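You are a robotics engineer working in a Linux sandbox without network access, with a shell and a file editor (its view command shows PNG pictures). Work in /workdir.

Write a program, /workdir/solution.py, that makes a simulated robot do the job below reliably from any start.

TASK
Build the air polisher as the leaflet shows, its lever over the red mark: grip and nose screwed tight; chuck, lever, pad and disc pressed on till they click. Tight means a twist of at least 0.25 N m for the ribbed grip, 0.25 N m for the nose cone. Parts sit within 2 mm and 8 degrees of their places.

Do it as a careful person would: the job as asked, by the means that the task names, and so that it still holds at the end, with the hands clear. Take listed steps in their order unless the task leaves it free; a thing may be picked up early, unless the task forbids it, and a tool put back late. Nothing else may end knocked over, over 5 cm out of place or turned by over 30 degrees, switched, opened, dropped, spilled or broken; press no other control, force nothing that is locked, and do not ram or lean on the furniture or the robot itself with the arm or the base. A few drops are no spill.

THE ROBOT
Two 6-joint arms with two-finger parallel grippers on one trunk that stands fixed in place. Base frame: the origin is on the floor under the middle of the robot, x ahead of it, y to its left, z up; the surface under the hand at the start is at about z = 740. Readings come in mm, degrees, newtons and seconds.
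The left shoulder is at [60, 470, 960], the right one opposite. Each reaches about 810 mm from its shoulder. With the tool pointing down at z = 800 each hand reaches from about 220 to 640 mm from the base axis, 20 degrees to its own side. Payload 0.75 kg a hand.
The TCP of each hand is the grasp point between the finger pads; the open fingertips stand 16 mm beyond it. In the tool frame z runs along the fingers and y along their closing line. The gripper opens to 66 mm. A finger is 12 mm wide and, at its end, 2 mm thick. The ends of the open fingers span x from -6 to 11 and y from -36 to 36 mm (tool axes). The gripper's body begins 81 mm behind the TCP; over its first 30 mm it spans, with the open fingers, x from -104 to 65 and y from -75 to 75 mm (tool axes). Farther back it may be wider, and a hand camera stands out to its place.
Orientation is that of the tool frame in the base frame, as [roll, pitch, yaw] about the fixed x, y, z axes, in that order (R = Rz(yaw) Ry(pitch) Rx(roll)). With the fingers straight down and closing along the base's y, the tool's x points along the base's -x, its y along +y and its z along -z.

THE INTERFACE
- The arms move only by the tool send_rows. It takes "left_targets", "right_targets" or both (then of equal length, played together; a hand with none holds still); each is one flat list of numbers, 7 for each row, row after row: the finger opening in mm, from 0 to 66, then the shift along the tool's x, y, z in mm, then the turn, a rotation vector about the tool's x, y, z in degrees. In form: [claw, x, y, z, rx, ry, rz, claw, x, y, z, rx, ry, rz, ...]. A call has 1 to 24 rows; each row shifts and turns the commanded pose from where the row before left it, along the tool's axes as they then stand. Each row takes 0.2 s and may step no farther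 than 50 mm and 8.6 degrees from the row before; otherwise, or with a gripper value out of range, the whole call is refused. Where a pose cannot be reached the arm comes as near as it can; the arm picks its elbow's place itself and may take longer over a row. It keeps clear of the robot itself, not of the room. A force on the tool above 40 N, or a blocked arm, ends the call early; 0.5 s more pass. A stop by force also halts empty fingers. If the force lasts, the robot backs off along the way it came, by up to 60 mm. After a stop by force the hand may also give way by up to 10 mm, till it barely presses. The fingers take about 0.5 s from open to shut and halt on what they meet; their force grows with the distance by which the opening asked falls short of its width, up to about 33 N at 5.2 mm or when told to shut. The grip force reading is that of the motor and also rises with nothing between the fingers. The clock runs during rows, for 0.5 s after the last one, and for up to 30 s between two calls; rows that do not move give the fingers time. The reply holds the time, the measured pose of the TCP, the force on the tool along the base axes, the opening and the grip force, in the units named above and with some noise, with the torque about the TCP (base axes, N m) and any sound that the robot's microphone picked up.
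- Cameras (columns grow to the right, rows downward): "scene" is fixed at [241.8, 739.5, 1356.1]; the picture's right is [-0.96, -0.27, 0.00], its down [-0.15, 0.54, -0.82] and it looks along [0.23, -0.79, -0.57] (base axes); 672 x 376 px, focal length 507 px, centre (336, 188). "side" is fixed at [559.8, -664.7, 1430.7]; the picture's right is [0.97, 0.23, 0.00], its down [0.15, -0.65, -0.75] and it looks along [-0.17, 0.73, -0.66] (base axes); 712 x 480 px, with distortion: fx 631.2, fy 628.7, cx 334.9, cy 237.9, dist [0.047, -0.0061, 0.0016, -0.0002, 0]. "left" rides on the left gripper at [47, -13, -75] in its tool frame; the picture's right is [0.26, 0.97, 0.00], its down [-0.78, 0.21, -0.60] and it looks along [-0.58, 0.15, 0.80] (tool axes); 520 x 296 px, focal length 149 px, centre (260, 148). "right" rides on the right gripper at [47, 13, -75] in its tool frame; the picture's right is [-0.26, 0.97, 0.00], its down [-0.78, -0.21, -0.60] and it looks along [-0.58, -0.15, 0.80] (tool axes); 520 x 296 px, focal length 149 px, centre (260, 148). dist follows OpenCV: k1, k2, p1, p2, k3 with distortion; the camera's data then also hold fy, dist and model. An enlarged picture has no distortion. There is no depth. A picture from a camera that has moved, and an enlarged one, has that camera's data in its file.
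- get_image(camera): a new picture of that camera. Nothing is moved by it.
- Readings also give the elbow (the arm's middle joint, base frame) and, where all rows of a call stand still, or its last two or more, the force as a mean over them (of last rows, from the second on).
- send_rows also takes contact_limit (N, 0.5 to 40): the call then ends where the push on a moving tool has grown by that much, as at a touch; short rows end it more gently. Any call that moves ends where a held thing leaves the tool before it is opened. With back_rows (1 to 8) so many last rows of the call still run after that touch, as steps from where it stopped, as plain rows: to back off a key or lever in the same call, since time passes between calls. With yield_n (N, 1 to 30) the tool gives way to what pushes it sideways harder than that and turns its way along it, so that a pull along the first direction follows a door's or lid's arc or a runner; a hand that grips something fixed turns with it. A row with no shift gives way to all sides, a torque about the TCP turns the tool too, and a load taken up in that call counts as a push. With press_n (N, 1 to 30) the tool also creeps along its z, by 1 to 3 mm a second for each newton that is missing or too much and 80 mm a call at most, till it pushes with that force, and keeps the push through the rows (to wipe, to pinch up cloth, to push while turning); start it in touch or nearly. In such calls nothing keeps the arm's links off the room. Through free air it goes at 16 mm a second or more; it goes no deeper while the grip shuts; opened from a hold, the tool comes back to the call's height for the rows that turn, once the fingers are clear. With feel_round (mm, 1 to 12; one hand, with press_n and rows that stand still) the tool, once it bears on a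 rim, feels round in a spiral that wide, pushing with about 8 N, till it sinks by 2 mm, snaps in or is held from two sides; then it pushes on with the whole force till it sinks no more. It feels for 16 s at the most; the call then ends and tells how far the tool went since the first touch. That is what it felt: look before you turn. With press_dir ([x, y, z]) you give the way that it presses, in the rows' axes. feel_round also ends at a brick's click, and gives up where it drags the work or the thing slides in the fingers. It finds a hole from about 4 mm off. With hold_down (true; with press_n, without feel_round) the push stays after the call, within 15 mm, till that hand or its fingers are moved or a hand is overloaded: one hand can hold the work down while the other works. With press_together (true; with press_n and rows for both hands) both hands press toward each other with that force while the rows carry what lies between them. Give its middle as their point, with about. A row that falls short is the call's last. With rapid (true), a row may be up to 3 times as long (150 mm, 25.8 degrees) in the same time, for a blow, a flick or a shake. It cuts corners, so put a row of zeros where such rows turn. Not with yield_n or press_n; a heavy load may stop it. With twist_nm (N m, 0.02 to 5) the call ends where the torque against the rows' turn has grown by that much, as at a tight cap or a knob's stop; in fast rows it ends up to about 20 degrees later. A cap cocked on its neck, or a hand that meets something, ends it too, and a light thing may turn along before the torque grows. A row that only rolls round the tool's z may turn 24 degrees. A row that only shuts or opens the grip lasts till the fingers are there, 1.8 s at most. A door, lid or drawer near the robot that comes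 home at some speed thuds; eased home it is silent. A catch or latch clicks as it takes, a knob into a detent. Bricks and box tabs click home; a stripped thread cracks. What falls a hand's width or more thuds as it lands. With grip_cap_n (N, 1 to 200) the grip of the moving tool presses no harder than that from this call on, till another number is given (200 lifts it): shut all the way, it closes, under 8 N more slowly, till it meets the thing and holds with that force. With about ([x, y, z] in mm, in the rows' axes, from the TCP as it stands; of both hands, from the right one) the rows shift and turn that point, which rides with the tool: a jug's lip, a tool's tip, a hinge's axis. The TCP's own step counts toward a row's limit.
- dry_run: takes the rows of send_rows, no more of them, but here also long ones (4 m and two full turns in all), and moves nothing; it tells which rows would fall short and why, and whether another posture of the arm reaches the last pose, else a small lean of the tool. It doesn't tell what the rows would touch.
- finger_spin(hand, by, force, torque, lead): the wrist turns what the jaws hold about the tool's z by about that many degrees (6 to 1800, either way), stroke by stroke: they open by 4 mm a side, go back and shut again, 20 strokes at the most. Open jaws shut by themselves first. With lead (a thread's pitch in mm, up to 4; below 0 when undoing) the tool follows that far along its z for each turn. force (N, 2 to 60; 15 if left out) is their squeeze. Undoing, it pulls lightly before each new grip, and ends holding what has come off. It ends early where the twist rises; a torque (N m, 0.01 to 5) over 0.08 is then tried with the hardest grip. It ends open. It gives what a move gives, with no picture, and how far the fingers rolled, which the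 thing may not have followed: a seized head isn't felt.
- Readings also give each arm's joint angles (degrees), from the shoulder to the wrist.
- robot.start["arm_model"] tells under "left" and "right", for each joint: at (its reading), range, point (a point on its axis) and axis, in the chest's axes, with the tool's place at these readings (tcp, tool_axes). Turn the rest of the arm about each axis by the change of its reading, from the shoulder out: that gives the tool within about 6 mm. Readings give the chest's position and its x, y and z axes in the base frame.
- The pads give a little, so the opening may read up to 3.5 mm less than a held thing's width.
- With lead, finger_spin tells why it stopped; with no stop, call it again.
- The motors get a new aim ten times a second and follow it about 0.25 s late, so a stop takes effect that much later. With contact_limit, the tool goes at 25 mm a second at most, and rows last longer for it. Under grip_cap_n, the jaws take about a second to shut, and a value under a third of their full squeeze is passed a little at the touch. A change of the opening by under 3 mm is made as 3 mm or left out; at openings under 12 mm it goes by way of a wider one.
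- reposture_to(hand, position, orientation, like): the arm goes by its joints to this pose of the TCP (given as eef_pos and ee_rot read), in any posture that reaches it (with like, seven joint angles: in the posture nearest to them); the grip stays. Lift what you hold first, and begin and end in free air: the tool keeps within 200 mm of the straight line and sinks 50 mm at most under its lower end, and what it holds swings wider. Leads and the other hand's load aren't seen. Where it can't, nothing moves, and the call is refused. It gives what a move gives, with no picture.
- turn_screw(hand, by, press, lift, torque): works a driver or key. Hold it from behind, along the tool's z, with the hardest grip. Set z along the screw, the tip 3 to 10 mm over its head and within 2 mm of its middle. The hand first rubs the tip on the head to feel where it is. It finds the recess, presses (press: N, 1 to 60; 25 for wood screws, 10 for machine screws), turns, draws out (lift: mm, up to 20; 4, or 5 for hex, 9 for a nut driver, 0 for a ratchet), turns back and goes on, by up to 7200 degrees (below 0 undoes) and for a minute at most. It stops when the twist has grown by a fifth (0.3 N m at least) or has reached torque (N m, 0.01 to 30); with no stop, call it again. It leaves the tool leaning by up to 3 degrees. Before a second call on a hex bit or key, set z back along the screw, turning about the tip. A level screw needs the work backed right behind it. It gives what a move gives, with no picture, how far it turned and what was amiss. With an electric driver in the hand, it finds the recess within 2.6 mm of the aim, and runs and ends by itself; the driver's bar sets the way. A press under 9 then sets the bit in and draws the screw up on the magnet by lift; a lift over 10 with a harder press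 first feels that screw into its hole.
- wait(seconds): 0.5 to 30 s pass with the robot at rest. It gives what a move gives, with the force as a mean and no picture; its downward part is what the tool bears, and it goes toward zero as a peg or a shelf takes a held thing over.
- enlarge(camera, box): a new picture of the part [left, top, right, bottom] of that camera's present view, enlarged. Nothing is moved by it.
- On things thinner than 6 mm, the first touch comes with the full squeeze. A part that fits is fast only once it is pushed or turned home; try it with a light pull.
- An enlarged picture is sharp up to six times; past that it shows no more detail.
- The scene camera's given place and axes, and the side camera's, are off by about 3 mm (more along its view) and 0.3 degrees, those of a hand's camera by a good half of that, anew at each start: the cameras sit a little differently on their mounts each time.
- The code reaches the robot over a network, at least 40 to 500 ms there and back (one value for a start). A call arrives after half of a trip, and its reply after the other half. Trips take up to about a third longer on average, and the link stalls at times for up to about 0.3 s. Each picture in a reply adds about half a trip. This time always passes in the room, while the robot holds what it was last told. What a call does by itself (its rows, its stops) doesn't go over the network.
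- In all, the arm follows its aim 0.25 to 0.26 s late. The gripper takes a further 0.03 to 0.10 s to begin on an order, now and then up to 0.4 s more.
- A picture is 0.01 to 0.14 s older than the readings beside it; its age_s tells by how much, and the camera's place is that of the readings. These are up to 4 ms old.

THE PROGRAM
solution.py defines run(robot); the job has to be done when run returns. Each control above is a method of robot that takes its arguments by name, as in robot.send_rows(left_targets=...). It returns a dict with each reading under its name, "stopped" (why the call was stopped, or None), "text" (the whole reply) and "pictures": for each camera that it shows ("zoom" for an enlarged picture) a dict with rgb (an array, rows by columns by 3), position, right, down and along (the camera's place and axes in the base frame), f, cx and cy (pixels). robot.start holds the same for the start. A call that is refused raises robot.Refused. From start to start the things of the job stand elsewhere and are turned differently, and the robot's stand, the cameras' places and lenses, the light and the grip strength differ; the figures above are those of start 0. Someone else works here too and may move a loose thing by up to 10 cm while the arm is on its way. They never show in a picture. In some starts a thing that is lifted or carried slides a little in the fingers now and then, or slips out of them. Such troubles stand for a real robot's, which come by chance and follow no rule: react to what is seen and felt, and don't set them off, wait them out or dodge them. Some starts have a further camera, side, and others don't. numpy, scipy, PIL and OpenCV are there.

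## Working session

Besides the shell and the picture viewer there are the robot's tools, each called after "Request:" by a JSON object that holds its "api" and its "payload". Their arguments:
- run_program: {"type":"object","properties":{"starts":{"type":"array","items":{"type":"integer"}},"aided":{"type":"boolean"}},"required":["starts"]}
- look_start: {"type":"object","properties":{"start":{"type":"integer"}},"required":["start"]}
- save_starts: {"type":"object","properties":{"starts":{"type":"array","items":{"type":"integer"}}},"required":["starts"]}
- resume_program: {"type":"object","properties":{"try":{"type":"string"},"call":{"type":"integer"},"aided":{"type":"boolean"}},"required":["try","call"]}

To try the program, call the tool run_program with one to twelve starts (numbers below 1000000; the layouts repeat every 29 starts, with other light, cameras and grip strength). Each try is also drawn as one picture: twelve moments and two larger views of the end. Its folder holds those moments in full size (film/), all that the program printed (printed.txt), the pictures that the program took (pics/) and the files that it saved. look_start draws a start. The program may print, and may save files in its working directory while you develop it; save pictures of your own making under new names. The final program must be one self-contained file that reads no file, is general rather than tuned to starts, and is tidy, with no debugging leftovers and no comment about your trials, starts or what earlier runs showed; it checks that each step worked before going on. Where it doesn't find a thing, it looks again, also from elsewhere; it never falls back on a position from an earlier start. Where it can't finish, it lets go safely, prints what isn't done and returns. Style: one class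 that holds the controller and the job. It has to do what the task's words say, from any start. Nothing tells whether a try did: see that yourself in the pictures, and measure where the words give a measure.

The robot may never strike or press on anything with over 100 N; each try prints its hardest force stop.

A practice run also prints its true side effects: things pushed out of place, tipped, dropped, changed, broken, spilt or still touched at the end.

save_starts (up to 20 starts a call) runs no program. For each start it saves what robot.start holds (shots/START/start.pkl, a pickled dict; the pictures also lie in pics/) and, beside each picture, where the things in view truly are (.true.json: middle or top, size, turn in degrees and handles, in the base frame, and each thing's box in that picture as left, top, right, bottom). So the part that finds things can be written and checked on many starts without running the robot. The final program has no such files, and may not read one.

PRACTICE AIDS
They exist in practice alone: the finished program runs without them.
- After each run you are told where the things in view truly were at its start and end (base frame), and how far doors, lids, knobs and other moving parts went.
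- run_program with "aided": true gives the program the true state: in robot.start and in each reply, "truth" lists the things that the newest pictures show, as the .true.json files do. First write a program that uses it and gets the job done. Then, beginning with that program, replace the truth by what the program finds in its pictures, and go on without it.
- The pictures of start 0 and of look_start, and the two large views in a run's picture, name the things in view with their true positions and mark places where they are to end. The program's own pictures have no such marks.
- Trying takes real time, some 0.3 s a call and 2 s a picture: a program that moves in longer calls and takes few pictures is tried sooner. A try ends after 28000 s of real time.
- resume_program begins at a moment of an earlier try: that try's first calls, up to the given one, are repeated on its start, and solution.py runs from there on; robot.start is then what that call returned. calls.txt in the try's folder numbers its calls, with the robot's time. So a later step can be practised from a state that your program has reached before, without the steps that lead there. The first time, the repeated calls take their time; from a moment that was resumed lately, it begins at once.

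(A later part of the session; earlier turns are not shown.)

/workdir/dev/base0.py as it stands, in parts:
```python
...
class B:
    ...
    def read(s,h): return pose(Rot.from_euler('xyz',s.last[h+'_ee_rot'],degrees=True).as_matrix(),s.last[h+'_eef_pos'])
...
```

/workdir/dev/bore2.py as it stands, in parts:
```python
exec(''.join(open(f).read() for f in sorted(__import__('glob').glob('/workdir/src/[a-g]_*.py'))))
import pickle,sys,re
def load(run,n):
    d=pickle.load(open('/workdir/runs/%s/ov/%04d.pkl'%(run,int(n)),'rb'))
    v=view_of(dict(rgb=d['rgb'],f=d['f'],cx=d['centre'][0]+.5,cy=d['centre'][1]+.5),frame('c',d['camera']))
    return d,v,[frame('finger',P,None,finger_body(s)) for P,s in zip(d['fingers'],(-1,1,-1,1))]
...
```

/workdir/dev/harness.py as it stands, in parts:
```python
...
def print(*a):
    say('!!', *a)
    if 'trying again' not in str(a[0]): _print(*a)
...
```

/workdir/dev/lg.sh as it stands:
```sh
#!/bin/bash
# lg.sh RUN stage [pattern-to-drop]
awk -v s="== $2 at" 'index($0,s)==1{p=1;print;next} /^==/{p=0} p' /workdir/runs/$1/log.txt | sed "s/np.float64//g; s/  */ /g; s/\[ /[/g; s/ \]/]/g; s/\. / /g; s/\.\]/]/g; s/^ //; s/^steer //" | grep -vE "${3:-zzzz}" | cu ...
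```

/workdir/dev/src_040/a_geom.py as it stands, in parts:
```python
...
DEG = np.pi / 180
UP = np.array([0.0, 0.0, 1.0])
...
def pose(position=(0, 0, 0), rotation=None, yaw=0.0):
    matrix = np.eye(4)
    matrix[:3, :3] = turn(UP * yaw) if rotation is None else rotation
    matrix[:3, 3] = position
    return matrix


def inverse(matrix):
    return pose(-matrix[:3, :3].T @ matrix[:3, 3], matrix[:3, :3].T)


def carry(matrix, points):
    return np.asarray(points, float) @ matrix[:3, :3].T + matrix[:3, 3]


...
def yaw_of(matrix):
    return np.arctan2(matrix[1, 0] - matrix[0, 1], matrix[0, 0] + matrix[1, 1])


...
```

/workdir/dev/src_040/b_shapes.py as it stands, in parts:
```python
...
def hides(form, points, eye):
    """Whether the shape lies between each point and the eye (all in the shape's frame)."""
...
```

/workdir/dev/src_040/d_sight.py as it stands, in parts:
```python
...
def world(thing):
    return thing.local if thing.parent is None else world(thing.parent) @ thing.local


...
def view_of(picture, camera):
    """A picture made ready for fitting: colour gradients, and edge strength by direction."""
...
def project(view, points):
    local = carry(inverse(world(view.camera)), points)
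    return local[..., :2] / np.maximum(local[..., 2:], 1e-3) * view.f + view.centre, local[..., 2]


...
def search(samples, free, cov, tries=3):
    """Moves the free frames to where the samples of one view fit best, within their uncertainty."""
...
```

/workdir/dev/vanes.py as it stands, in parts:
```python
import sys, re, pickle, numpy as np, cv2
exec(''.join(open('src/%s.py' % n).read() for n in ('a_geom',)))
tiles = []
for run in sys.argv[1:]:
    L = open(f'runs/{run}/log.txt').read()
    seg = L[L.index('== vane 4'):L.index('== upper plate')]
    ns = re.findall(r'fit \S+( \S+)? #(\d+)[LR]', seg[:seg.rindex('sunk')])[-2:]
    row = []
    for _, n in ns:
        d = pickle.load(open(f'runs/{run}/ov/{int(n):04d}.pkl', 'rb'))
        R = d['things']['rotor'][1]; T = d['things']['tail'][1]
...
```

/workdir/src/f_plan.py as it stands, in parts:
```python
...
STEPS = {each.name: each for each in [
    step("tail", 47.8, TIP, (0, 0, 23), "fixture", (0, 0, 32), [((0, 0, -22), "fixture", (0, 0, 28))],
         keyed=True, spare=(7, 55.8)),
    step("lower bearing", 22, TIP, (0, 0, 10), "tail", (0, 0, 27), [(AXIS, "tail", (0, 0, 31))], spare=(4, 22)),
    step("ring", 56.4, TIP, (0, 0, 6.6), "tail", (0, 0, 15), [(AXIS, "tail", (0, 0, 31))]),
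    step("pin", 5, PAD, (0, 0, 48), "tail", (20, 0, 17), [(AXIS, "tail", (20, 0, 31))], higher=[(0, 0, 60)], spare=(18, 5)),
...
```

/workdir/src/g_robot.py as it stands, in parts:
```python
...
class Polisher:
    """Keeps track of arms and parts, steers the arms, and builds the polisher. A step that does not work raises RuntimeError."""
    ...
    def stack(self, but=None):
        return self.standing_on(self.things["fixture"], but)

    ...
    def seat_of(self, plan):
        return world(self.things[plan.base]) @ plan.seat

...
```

View /workdir/dev/m1.png

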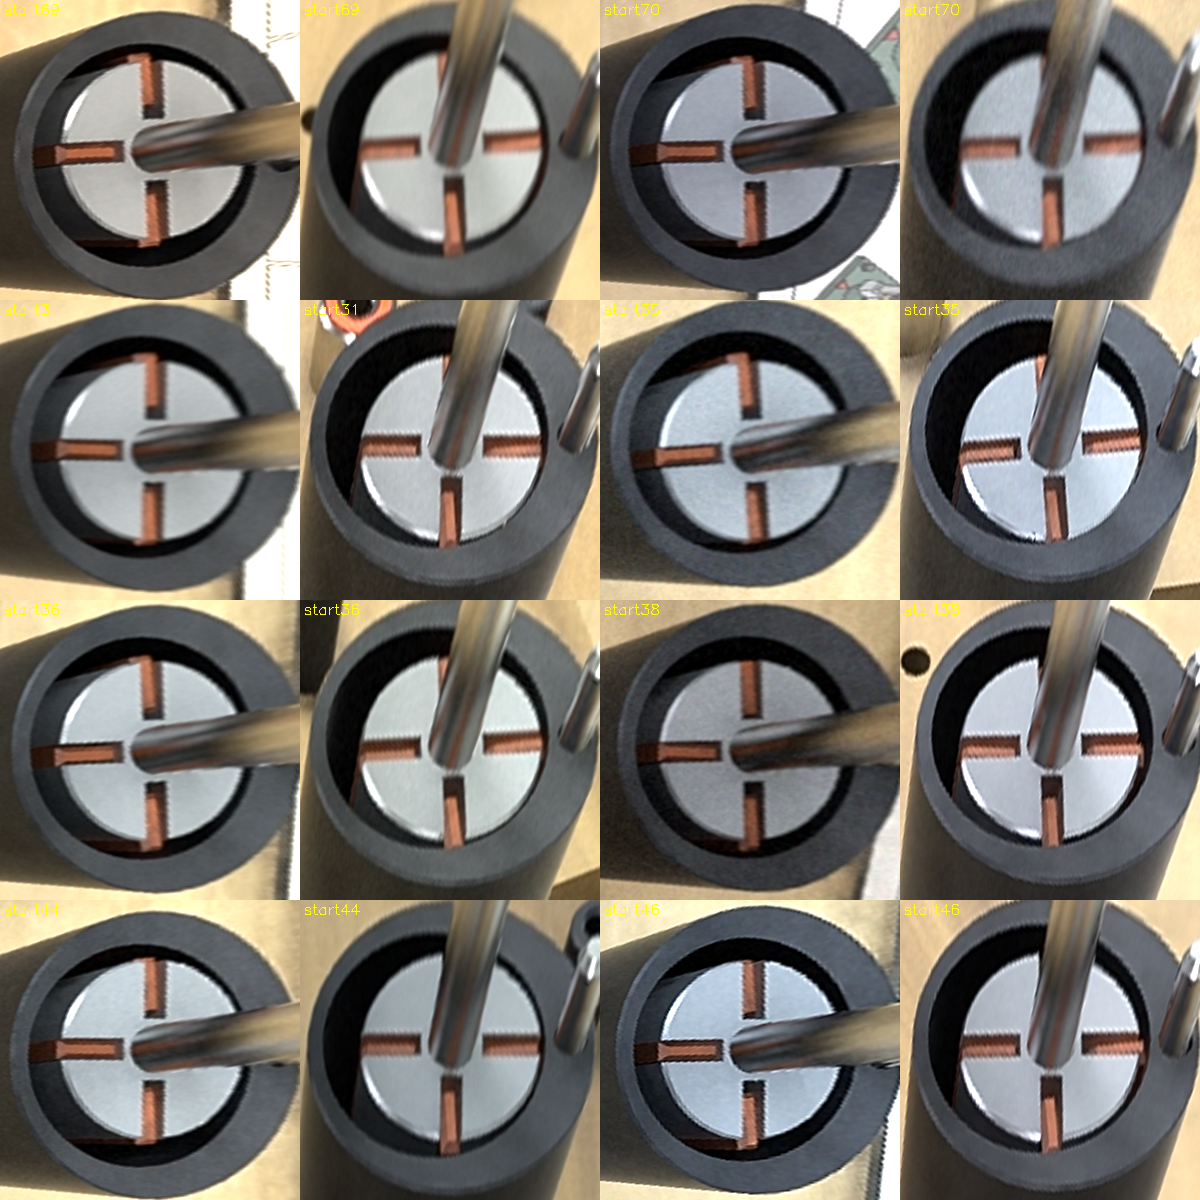

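```bash
cd /workdir && cat > dev/vanes2.py <<'E'
import sys, re, pickle, numpy as np, cv2
exec(''.join(open('src/%s.py' % n).read() for n in ('a_geom',)))
S = 200
def tile(run, n, label):
    d = pickle.load(open(f'runs/{run}/ov/{int(n):04d}.pkl', 'rb'))
    R = d['things']['rotor'][1]; T = d['things']['tail'][1]
    g = np.stack(np.meshgrid(np.linspace(-22, 22, S), np.linspace(22, -22, S)), -1).reshape(-1, 2)
    P = carry(pose(carry(R, (0, 0, 39.5)), T[:3, :3]), np.c_[g, np.zeros(len(g))])
    loc = carry(inverse(d['camera']), P); px = (loc[:, :2] / loc[:, 2:] * d['f'] + d['centre']).reshape(S, S, 2).astype(np.float32)
    im = cv2.remap(np.ascontiguousarray(d['rgb'][..., ::-1]), px[..., 0], px[..., 1], cv2.INTER_CUBIC)
    im = np.clip(im * 1.5, 0, 255).astype(np.uint8)
    cv2.putText(im, label + ' ' + str(n), (3, 14), 0, .45, (0, 255, 255)); return im
rows = []
for run in sys.argv[1:]:
    L = open(f'runs/{run}/log.txt').read()
    seg = L[L.index('== vane 1'):L.index('== upper plate')].split('\n'); items = []; last = []
    for l in seg:
        if l.startswith('=='): st = l[3:l.index(' at ')]
        m = re.search(r'fit \S+( \S+)? #(\d+)[LR]', l)
        if m: last = (last + [m.group(2)])[-2:]
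        if 'sunk' in l or 'guess rotor' in l: items.append((st, list(last)))
    for k in (0, 1): rows.append(np.hstack([tile(run, ns[k], st) for st, ns in items][:10] + [np.zeros((S, S, 3), np.uint8)] * max(0, 10 - len(items))))
cv2.imwrite('dev/m1.png', np.vstack(rows))
E
python dev/vanes2.py 041_start36 041_start69 041_start31
```

```text
(no output)
```

View /workdir/dev/m1.png

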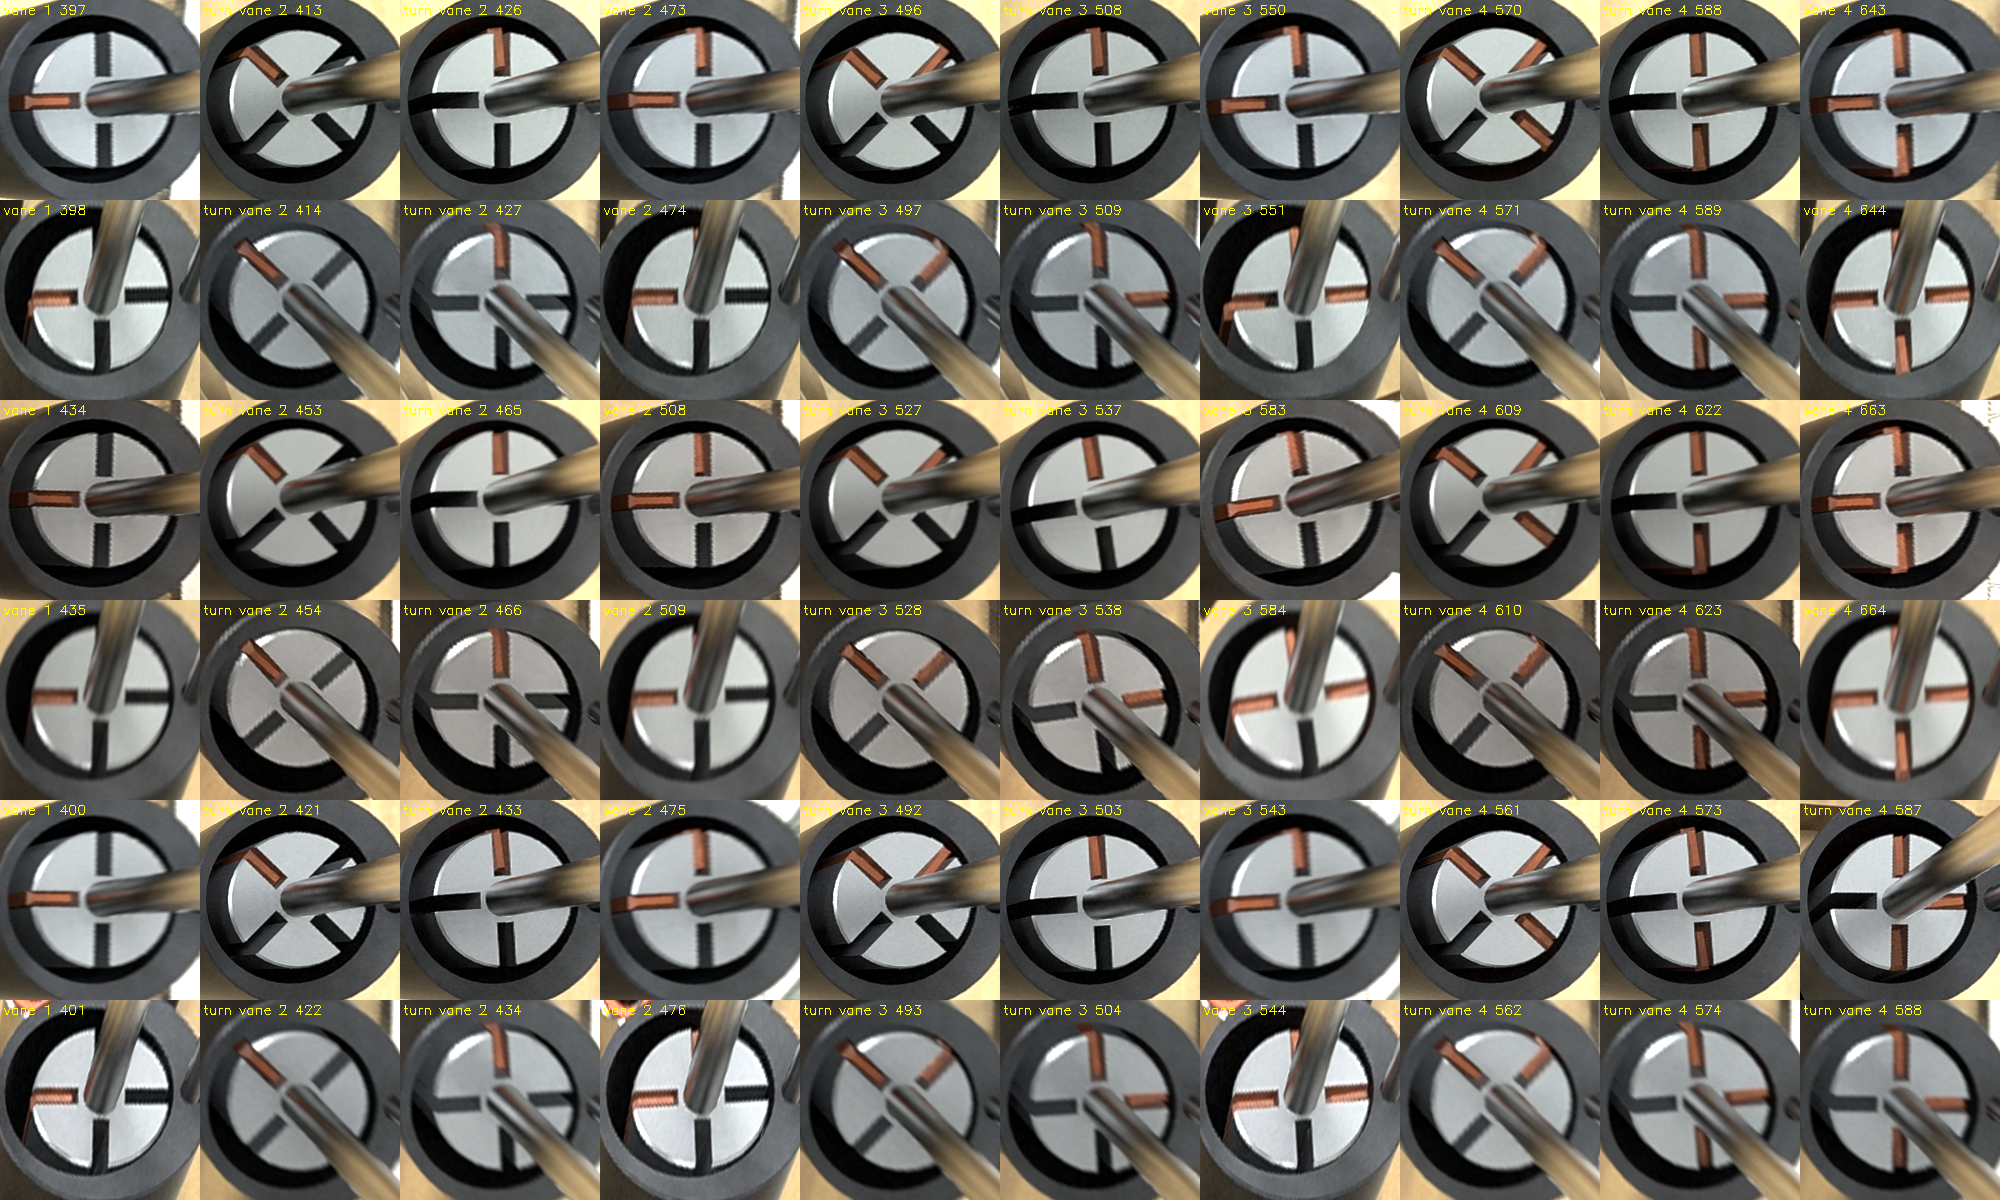

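```bash
cd /workdir && cat > dev/vanes3.py <<'E'
import sys, re, pickle, numpy as np, cv2, glob
exec(''.join(open('src/%s.py' % n).read() for n in ('a_geom',)))
K = 10
def tile(run, n, label):
    d = pickle.load(open(f'{run}/ov/{int(n):04d}.pkl', 'rb'))
    R = d['things']['rotor'][1]; T = d['things']['tail'][1]
    g = np.stack(np.meshgrid(np.linspace(-21, -1, 20 * K), np.linspace(4, -4, 8 * K)), -1).reshape(-1, 2)
    P = carry(pose(carry(R, (0, 0, 39.5)), T[:3, :3]), np.c_[g, np.zeros(len(g))])
    loc = carry(inverse(d['camera']), P); px = (loc[:, :2] / loc[:, 2:] * d['f'] + d['centre']).reshape(8 * K, 20 * K, 2).astype(np.float32)
    im = cv2.remap(np.ascontiguousarray(d['rgb'][..., ::-1]), px[..., 0], px[..., 1], cv2.INTER_CUBIC)
    im = np.clip(im * 1.5, 0, 255).astype(np.uint8)
    for x in (-17, -15, -6): cv2.line(im, ((x + 21) * K, 0), ((x + 21) * K, 14), (0, 255, 0))
    off = carry(inverse(T), carry(R, (0, 0, 39.5)))[0]
    cv2.putText(im, label + ' %.1f' % off, (3, 76), 0, .4, (0, 255, 255)); return im
rows = []
for run in sorted(glob.glob('runs/04[01]_start*')):
    L = open(f'{run}/log.txt').read()
    seg = L[L.index('== vane 1'):L.index('== upper plate')].split('\n'); items = {}; last = []
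    for l in seg:
        if l.startswith('=='): st = l[3:l.index(' at ')]
        m = re.search(r'fit \S+( \S+)? #(\d+)[LR]', l)
        if m: last = (last + [m.group(2)])[-2:]
        if 'sunk' in l: items[st] = list(last)
    rows.append(np.hstack([tile(run, ns[k], run[-2:] + ' ' + st) for st, ns in items.items() for k in (0, 1)]))
cv2.imwrite('dev/m1.png', np.vstack(rows))
E
python dev/vanes3.py
```

```text
(no output)
```

View /workdir/dev/m1.png

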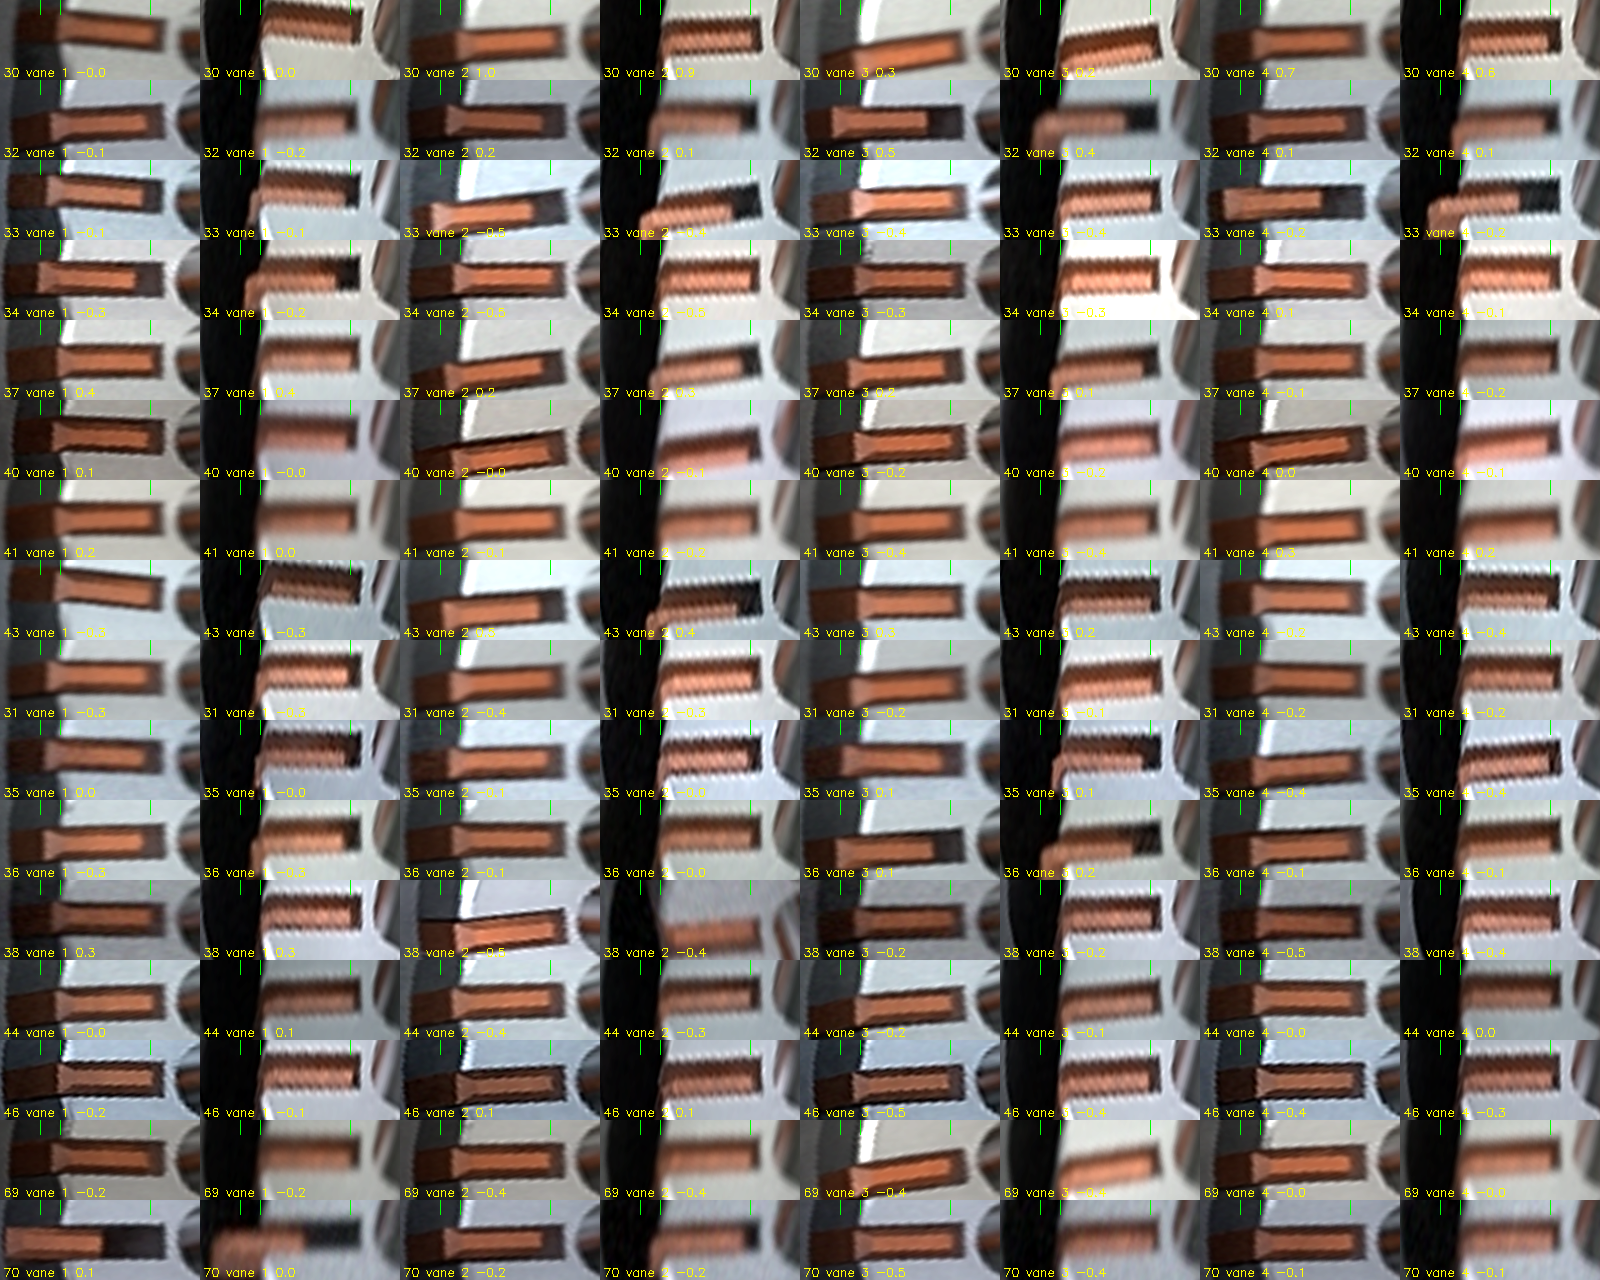

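```bash
cd /workdir && for r in runs/04[01]_start*; do awk -v r=${r##*start} '/^== /{st=$2" "$3} /^   down/{ if (st ~ /^vane/) print r, st, $0}' $r/log.txt; done | cut -c1-100; dev/lg.sh 041_start70 "vane 1" '^fit|^guess' 150 | tail -32
```

```text
30 vane 1    down [-0.22 -0.51 13.5 ] [-6.8, 9.3, -0.7]
30 vane 2    down [ 0.18 -0.39 11.49] [-4.8, 6.3, 0.6]
30 vane 3    down [-0.26  0.02 13.03] [2.4, -3.3, 1.9]
30 vane 4    down [ 0.43  0.34 13.54] [-7.5, 10.9, -0.6]
32 vane 1    down [-0.47  0.72 12.77] [3.6, -5.3, 2.2]
32 vane 2    down [-0.89  0.39  9.3 ] [-3.1, 2.1, 1.8]
32 vane 3    down [ 0.02 -0.96 30.97] [-4.4, 6.6, 0.9]
32 vane 4    down [ 0.2  -1.03 12.35] [-4.3, 4.0, 1.1]
33 vane 1    down [ 0.82 -0.63 29.22] [-5.4, 7.4, 0.8]
33 vane 2    down [ 0.31 -1.11 13.31] [-7.8, 9.7, 1.3]
33 vane 3    down [ 0.19 -0.18 12.4 ] [1.6, -4.5, 1.7]
33 vane 4    down [ 0.88 -1.32 26.38] [-5.6, 6.6, 0.6]
34 vane 1    down [ 0.41 -1.03 15.58] [1.2, -2.7, 1.9]
34 vane 2    down [-0.17 -0.43 12.98] [-4.7, 7.0, 1.1]
34 vane 3    down [-0.17 -1.2  13.17] [2.0, -3.0, 1.3]
34 vane 4    down [-0.25  0.33 11.16] [0.3, -1.4, 3.6]
37 vane 1    down [ 0.52 -2.04 18.85] [1.8, -4.1, 2.3]
37 vane 2    down [ 1.14 -1.32 14.82] [2.7, -6.9, 1.4]
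37 vane 3    down [ 1.11 -1.84 31.73] [0.3, -3.8, 3.1]
37 vane 4    down [-0.38 -0.84 12.85] [3.6, -6.1, 1.6]
40 vane 1    down [-0.3  -0.2  13.43] [0.5, 0.1, 1.4]
40 vane 2    down [ 1.09 -2.3  17.47] [-8.0, 9.7, 0.7]
40 vane 3    down [ 0.08 -0.05 13.83] [2.4, -5.1, 2.1]
40 vane 4    down [ 0.64 -0.75 13.02] [-5.1, 6.2, 0.1]
41 vane 1    down [ 0.12 -0.41 13.35] [1.9, -3.8, 2.2]
41 vane 2    down [ 0.14 -0.77 13.34] [3.2, -5.1, 1.0]
41 vane 3    down [ 0.08 -0.94 12.42] [-7.3, 9.7, -0.1]
41 vane 4    down [-0.4  -0.47 13.33] [-5.8, 8.6, 1.0]
43 vane 1    down [ 0.12  0.   13.36] [3.9, -5.6, 0.0]
43 vane 2    down [ 0.35 -1.06 20.21] [-2.7, 2.8, 1.2]
43 vane 3    down [ 1.4  -1.51 34.1 ] [-4.2, 3.4, 1.6]
43 vane 4    down [-0.48  0.39 11.59] [-2.0, 1.6, 1.7]
31 vane 1    down [-0.71  0.03 11.71] [5.6, -7.3, 0.2]
31 vane 2    down [-0.49  0.05 12.67] [-6.0, 8.9, 1.1]
31 vane 3    down [-0.39 -0.09 11.46] [2.9, -5.1, 1.4]
31 vane 4    down [ 0.36 -0.64 12.57] [3.8, -6.0, 0.5]
35 vane 1    down [-1.52  0.27 11.05] [0.9, -2.7, 1.9]
35 vane 2    down [-0.28 -0.32 11.69] [3.2, -3.5, 1.1]
35 vane 3    down [-1.46  0.45  9.62] [0.9, -0.9, 3.0]
35 vane 4    down [ 0.21 -1.59 26.39] [-1.4, 1.3, 1.6]
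36 vane 1    down [ 0.43 -0.6  13.16] [2.2, -3.3, 2.1]
36 vane 2    down [-0.09  0.02 12.16] [-3.3, 4.7, 1.6]
36 vane 3    down [ 1.71 -2.29 33.39] [-0.4, -0.1, 2.4]
36 vane 4    down [ 0.73 -1.6  19.41] [0.1, -2.9, 3.1]
38 vane 1    down [-0.2  -0.04 11.62] [2.6, -5.0, 0.7]
38 vane 2    down [-0.27 -0.58 11.75] [-4.8, -7.8, 0.7]
38 vane 3    down [ 0.06  0.21 11.09] [-6.3, 7.6, 0.1]
38 vane 4    down [ 0.99 -2.42 33.38] [0.2, -0.5, 3.2]
44 vane 1    down [-0.27 -0.06 12.37] [3.2, -5.8, 1.5]
44 vane 2    down [ 0.19  0.55 11.01] [3.3, -5.1, 0.2]
44 vane 3    down [ 0.23  0.5  12.  ] [1.7, -3.0, 1.1]
44 vane 4    down [ 0.35  0.32 12.58] [0.8, -1.9, 3.2]
46 vane 1    down [-0.12  0.05 13.57] [3.2, -4.9, 1.8]
46 vane 2    down [ 0.69 -0.42 12.01] [-3.5, 3.0, 1.3]
46 vane 3    down [-0.23  0.09 13.23] [-7.2, 10.5, -0.2]
46 vane 4    down [-0.46 -0.53 11.89] [1.0, -1.9, 2.4]
69 vane 1    down [-0.41 -0.41  9.7 ] [-5.9, 9.8, -0.7]
69 vane 2    down [-0.2  -0.1  12.59] [-0.6, -0.7, 1.8]
69 vane 3    down [-0.57  0.39 10.67] [2.7, -5.0, 1.2]
69 vane 4    down [ 0.19 -0.73 10.43] [-6.1, 9.9, 0.4]
70 vane 1    down [ 0.11 -0.48 13.57] [-6.0, 7.3, 0.0]
70 vane 2    down [-0.28 -0.64 12.35] [1.3, -2.9, 0.6]
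70 vane 3    down [-0.02 -0.59 12.48] [1.5, -2.0, 2.9]
70 vane 4    down [ 0.24 -1.11 12.96] [2.4, -4.4, 1.9]
grip #401 l 0.0 1.8
#402 l [0 0 -18] -> [2.3 -0.9 4] F [3.9, -3.0, -3.7]
travel #403 r [466 -130 926] off [-1 -1 -2] q [33 26 85 24 54 -63]
travel #407 l [465 4 921] off [-0 1 -3] q [56 47 48 -23 69 68]
refit pin+7 #408L n=614 0.52 
refit pin+7 #409R n=472 0.48 
refit vane 1 #408L n=45 0.44 #409R n=62 0.74 
refit pin+7 #411L n=658 0.59 
refit pin+7 #412R n=469 0.48 
refit vane 1 #411L n=73 0.47 #412R n=95 0.52 
enter rotor
#413 l [0.1 -0.4 4.1] -> [0.5 -1.1 3.4] F [-6.9, 9.3, -0.7]
#414 l [0.5 -1.1 3.4] -> [0.3 -0.7 2.5] F [3.3, -3.5, 1.9]
#415 l [0.3 -0.7 2.5] -> [-0.7 0.2 -1.7] F [4.3, -5.7, 1.3]
#416 l [-1.2 0.9 -6.7] -> [-0.4 -0.6 -1.1] F [-6.3, 8.5, -1.9]
#417 l [0.1 -1.3 3.9] -> [-0.6 0.6 -3.9] F [3.9, -7.8, 0.3]
#418 l [-1.1 1.4 -8.9] -> [0.9 -0.3 1.7] F [-5.6, 9.0, -1.5]
#419 l [1.3 -1.1 6.7] -> [0.1 -0.5 -1.1] F [3.4, -6.3, 1.6]
#420 l [0.1 -0.5 -1.1] -> [-0.5 0.5 -1.5] F [-4.0, 6.6, -1.8]
settle 8 calls [-0.47 0.52 -1.54]
#421 l [0.1 -0.3 4.3] -> [0 -0.1 -1.1] F [4.3, -7.5, 1.0]
refit pin+7 #422L n=632 0.64 
refit pin+7 #423R n=497 0.47 
refit vane 1 #422L n=58 0.54 #423R n=69 0.49 
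in [0.06 0.07 -4.51]
#424 l [-1.5 -0.3 9] -> [-0.4 -0.7 1.4] F [2.9, -4.1, 2.2]
#425 l [-0.4 -0.7 7.6] -> [-0.2 -1.3 0.4] F [2.0, -3.4, 1.8]
#426 l [-0.2 -1.3 8] -> [0 -0.6 0.9] F [-6.0, 7.3, 0.0]
down [0.11 -0.48 13.57] [-6.0, 7.3, 0.0]
grip #428 l 17.8 17.8
grip #430 l 66.0 65.7
sunk True
```

```bash
cd /workdir && cat > dev/jut.py <<'E'
import sys, re, pickle, glob
src = ''.join(open(f).read() for f in sorted(glob.glob('src/[a-g]_*.py')))
exec(src)
def views_of(run, job, ns):
    out = []
    for n, hand in ns:
        d = pickle.load(open(f'{run}/ov/{int(n):04d}.pkl', 'rb'))
        out.append(view_of(dict(rgb=d['rgb'], f=d['f'], cx=d['centre'][0] + .5, cy=d['centre'][1] + .5), job.arms['left' if hand == 'L' else 'right'].camera))
    return out
def jut(job, plan, view):
    ticks = np.arange(-3.5, 7, 0.25)
    points = carry(job.seat_of(plan), list(product(ticks, (-0.7, 0, 0.7), [39])))
    rotor = job.things['rotor']; back = inverse(world(rotor)); eye = world(view.camera)[:3, 3]
    hid = hides(rotor.form, carry(back, points + UP * 1.5), carry(back, eye)).mean()
    px = np.float32(project(view, points)[0]).reshape(-1, 3, 2)
    rgb = cv2.remap(np.float32(view.rgb), px[..., 0], px[..., 1], cv2.INTER_LINEAR)
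    red = (rgb[..., 0] - rgb[..., 1]).max(axis=1)
    top = np.median(red[:6])
    return 4.6 - (-3.5 + 0.25 * (red > 0.6 * top).sum()), hid, top, red
for run in sorted(glob.glob('runs/04[01]_start*')):
    L = open(f'{run}/log.txt').read()
    seg = L[L.index('== vane 1'):L.index('== upper plate')].split('\n'); items = {}; last = []
    for l in seg:
        if l.startswith('=='): st = l[3:l.index(' at ')]
        m = re.search(r'fit \S+( \S+)? #(\d+)([LR])', l)
        if m: last = (last + [m.group(2, 3)])[-2:]
        if 'sunk' in l: items[st] = list(last)
    line = run[-2:] + ' '
    for k in range(1, 5):
        n, state = pickle.load(open(f'{run}/snap_vane_{k}.pkl', 'rb')); job = Polisher.__new__(Polisher); job.__dict__.update(state)
        vs = views_of(run, job, items[f'vane {k}'])
        for j in ([k] if k < 4 else [4, 3, 2, 1]):
            r = [jut(job, STEPS[f'vane {j}'], v) for v in vs]
            line += ' %d:' % j + ','.join('%4.1f' % x[0] if x[1] < 0.05 else ' hid' for x in r)
        line += ' |'
    print(line, 'top', [int(x[2]) for x in r])
E
python dev/jut.py
```

```text
30  1: hid, hid | 2: hid, hid | 3: hid, hid | 4: hid, hid 3: hid, hid 2: hid, hid 1: hid, hid | top [48, 47]
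32  1: hid, hid | 2: hid, hid | 3: hid, hid | 4: hid, hid 3: hid, hid 2: hid, hid 1: hid, hid | top [47, 41]
33  1: hid, hid | 2: hid, hid | 3: hid, hid | 4: hid, hid 3: hid, hid 2: hid, hid 1: hid, hid | top [47, 45]
34  1: hid, hid | 2: hid, hid | 3: hid, hid | 4: hid, hid 3: hid, hid 2: hid, hid 1: hid, hid | top [52, 58]
37  1: hid, hid | 2: hid, hid | 3: hid, hid | 4: hid, hid 3: hid, hid 2: hid, hid 1: hid, hid | top [53, 42]
40  1: hid, hid | 2: hid, hid | 3: hid, hid | 4: hid, hid 3: hid, hid 2: hid, hid 1: hid, hid | top [47, 52]
41  1: hid, hid | 2: hid, hid | 3: hid, hid | 4: hid, hid 3: hid, hid 2: hid, hid 1: hid, hid | top [55, 46]
43  1: hid, hid | 2: hid, hid | 3: hid, hid | 4: hid, hid 3: hid, hid 2: hid, hid 1: hid, hid | top [54, 44]
31  1: hid, hid | 2: hid, hid | 3: hid, hid | 4: hid, hid 3: hid, hid 2: hid, hid 1: hid, hid | top [46, 44]
35  1: hid, hid | 2: hid, hid | 3: hid, hid | 4: hid, hid 3: hid, hid 2: hid, hid 1: hid, hid | top [38, 35]
36  1: hid, hid | 2: hid, hid | 3: hid, hid | 4: hid, hid 3: hid, hid 2: hid, hid 1: hid, hid | top [43, 44]
38  1: hid, hid | 2: hid, hid | 3: hid, hid | 4: hid, hid 3: hid, hid 2: hid, hid 1: hid, hid | top [32, 39]
44  1: hid, hid | 2: hid, hid | 3: hid, hid | 4: hid, hid 3: hid, hid 2: hid, hid 1: hid, hid | top [44, 39]
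46  1: hid, hid | 2: hid, hid | 3: hid, hid | 4: hid, hid 3: hid, hid 2: hid, hid 1: hid, hid | top [39, 47]
69  1: hid, hid | 2: hid, hid | 3: hid, hid | 4: hid, hid 3: hid, hid 2: hid, hid 1: hid, hid | top [48, 46]
70  1: hid, hid | 2: hid, hid | 3: hid, hid | 4: hid, hid 3: hid, hid 2: hid, hid 1: hid, hid | top [40, 43]
```

```bash
cd /workdir && sed -i 's/np.arange(-3.5, 7, 0.25)/np.arange(-3.5, 5.6, 0.25)/' dev/jut.py && python dev/jut.py
```

```text
30  1:-0.9,-0.2 | 2:-0.9,-0.2 | 3:-0.9,-0.2 | 4:-0.7, 0.3 3: 1.6, hid 2: hid, 0.3 1: 0.6,-0.4 | top [48, 47]
32  1:-0.4, 0.3 | 2: 0.3, 1.1 | 3: 2.1, 2.6 | 4: 0.1, 0.6 3: 1.3, hid 2: hid, 1.3 1: 1.6, 0.8 | top [47, 41]
33  1: 0.3, 0.8 | 2: 1.1, 1.8 | 3:-1.2,-0.2 | 4: 2.6, 3.1 3: 1.1, hid 2: hid, 0.6 1: 1.6, 0.6 | top [47, 45]
34  1: 0.8, 1.3 | 2:-1.2,-0.2 | 3:-1.2,-0.2 | 4:-1.2,-0.2 3: 1.3, hid 2: hid, 0.3 1: 1.1, 0.1 | top [52, 58]
37  1:-0.7,-0.4 | 2: 0.3, 0.8 | 3: 0.3, 0.8 | 4:-1.2,-0.2 3: 1.1, hid 2: hid, 1.3 1: 1.8, 1.3 | top [53, 42]
40  1:-0.7, 0.1 | 2:-0.4, 0.1 | 3:-0.9,-0.4 | 4:-0.4, 0.3 3: 1.3, hid 2: hid, 0.8 1: 0.8, 0.1 | top [47, 52]
41  1:-0.7,-0.2 | 2:-0.9,-0.2 | 3:-0.7, 0.3 | 4:-0.9,-0.4 3: 1.6, hid 2: hid, 0.8 1: 1.1, 0.1 | top [55, 46]
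43  1:-0.7,-0.2 | 2: 0.8, 1.6 | 3:-0.7, 0.1 | 4:-0.7, 0.1 3: 0.6, hid 2: hid, 1.3 1: 1.6, 1.1 | top [54, 44]
31  1:-0.4, 0.1 | 2:-0.9,-0.2 | 3:-0.9,-0.4 | 4:-1.2,-0.4 3: 1.6, hid 2: hid, 0.6 1: 1.1, 0.1 | top [46, 44]
35  1: 0.1, 0.3 | 2:-0.2, 0.1 | 3: 0.3, 0.8 | 4:-0.4, 0.1 3: 1.6, hid 2: hid, 1.6 1: 1.1,-0.2 | top [38, 35]
36  1: 0.1, 0.3 | 2:-0.7,-0.2 | 3: 1.6, 1.8 | 4:-0.4,-0.2 3: 1.6, hid 2: hid, 1.1 1: 1.8, 1.1 | top [43, 44]
38  1:-0.7,-0.4 | 2:-0.9,-0.4 | 3:-0.9, 0.1 | 4:-0.4,-0.2 3: 0.6, hid 2: hid, 1.6 1: 2.3, 1.3 | top [32, 39]
44  1:-1.2,-0.4 | 2:-0.7, 0.1 | 3:-0.7,-0.4 | 4:-0.7,-0.2 3: 1.1, hid 2: hid, 0.6 1: 0.8, 0.1 | top [44, 39]
46  1:-0.9,-0.2 | 2:-0.7,-0.4 | 3:-0.4, 0.1 | 4:-0.9,-0.2 3: 0.6, hid 2: hid, 2.1 1: 2.1, 1.1 | top [39, 47]
69  1:-0.7,-0.2 | 2:-0.7,-0.2 | 3:-0.9,-0.2 | 4:-0.7,-0.2 3: 2.1, hid 2: hid, 1.1 1: 1.6, 0.3 | top [48, 46]
70  1: 4.6, 4.6 | 2: 0.3, 0.6 | 3:-1.2,-0.2 | 4:-1.2,-0.2 3: 1.3, hid 2: hid, 1.1 1: 1.3, 0.1 | top [40, 43]
```

```bash
cd /workdir && cat > dev/jut2.py <<'E'
import sys, re, pickle, glob
src = ''.join(open(f).read() for f in sorted(glob.glob('src/[a-g]_*.py')))
exec(src)
def views_of(run, job, ns):
    out = []
    for n, hand in ns:
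        d = pickle.load(open(f'{run}/ov/{int(n):04d}.pkl', 'rb'))
        out.append(view_of(dict(rgb=d['rgb'], f=d['f'], cx=d['centre'][0] + .5, cy=d['centre'][1] + .5), job.arms['left' if hand == 'L' else 'right'].camera))
    return out
def strip(job, plan, view, z=39.3):
    g = np.stack(np.meshgrid(np.arange(-12, 8, .1), np.arange(3, -3, -.1), [z]), -1).reshape(60, 200, 3)
    px = np.float32(project(view, carry(job.seat_of(plan), g))[0])
    return cv2.remap(np.float32(view.rgb), px[..., 0], px[..., 1], cv2.INTER_LINEAR)
rows = []; data = {}
for run in sorted(glob.glob('runs/04[01]_start*')):
    L = open(f'{run}/log.txt').read()
    seg = L[L.index('== vane 1'):L.index('== upper plate')].split('\n'); items = {}; last = []
    for l in seg:
        if l.startswith('=='): st = l[3:l.index(' at ')]
        m = re.search(r'fit \S+( \S+)? #(\d+)([LR])', l)
        if m: last = (last + [m.group(2, 3)])[-2:]
        if 'sunk' in l: items[st] = list(last)
    n, state = pickle.load(open(f'{run}/snap_vane_4.pkl', 'rb')); job = Polisher.__new__(Polisher); job.__dict__.update(state)
    vs = views_of(run, job, items['vane 4']); row = []
    for j, k in ((4, 0), (4, 1), (3, 0), (2, 1), (1, 0), (1, 1)):
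        s = strip(job, STEPS[f'vane {j}'], vs[k]); data[run[-2:], j, k] = s
        im = np.clip(s[..., ::-1] * 1.5, 0, 255).astype(np.uint8).copy()
        for x in (-4.6, 4.6): cv2.line(im, (int((x + 12) * 10), 0), (int((x + 12) * 10), 10), (0, 255, 0))
        red = (s[..., 0] - s[..., 1])[23:38].max(axis=0)
        cv2.polylines(im, [np.int32(np.c_[np.arange(200), 58 - red * 40 / red.max()])], False, (255, 255, 0))
        row.append(im)
    rows.append(np.hstack(row))
pickle.dump(data, open('dev/strips.pkl', 'wb'))
cv2.imwrite('dev/m1.png', cv2.resize(np.vstack(rows), None, fx=1.3, fy=1.3))
print([(carry(inverse(world(job.things['rotor'])), world(v.camera)[:3, 3]).round(), yaw_of(job.things['rotor'].local) / DEG) for v in vs])
E
python dev/jut2.py
```

```text
[(array([ -9., 121., 135.]), np.float64(91.94023711380805)), (array([-206.,   56.,  159.]), np.float64(91.94023711380805))]
```

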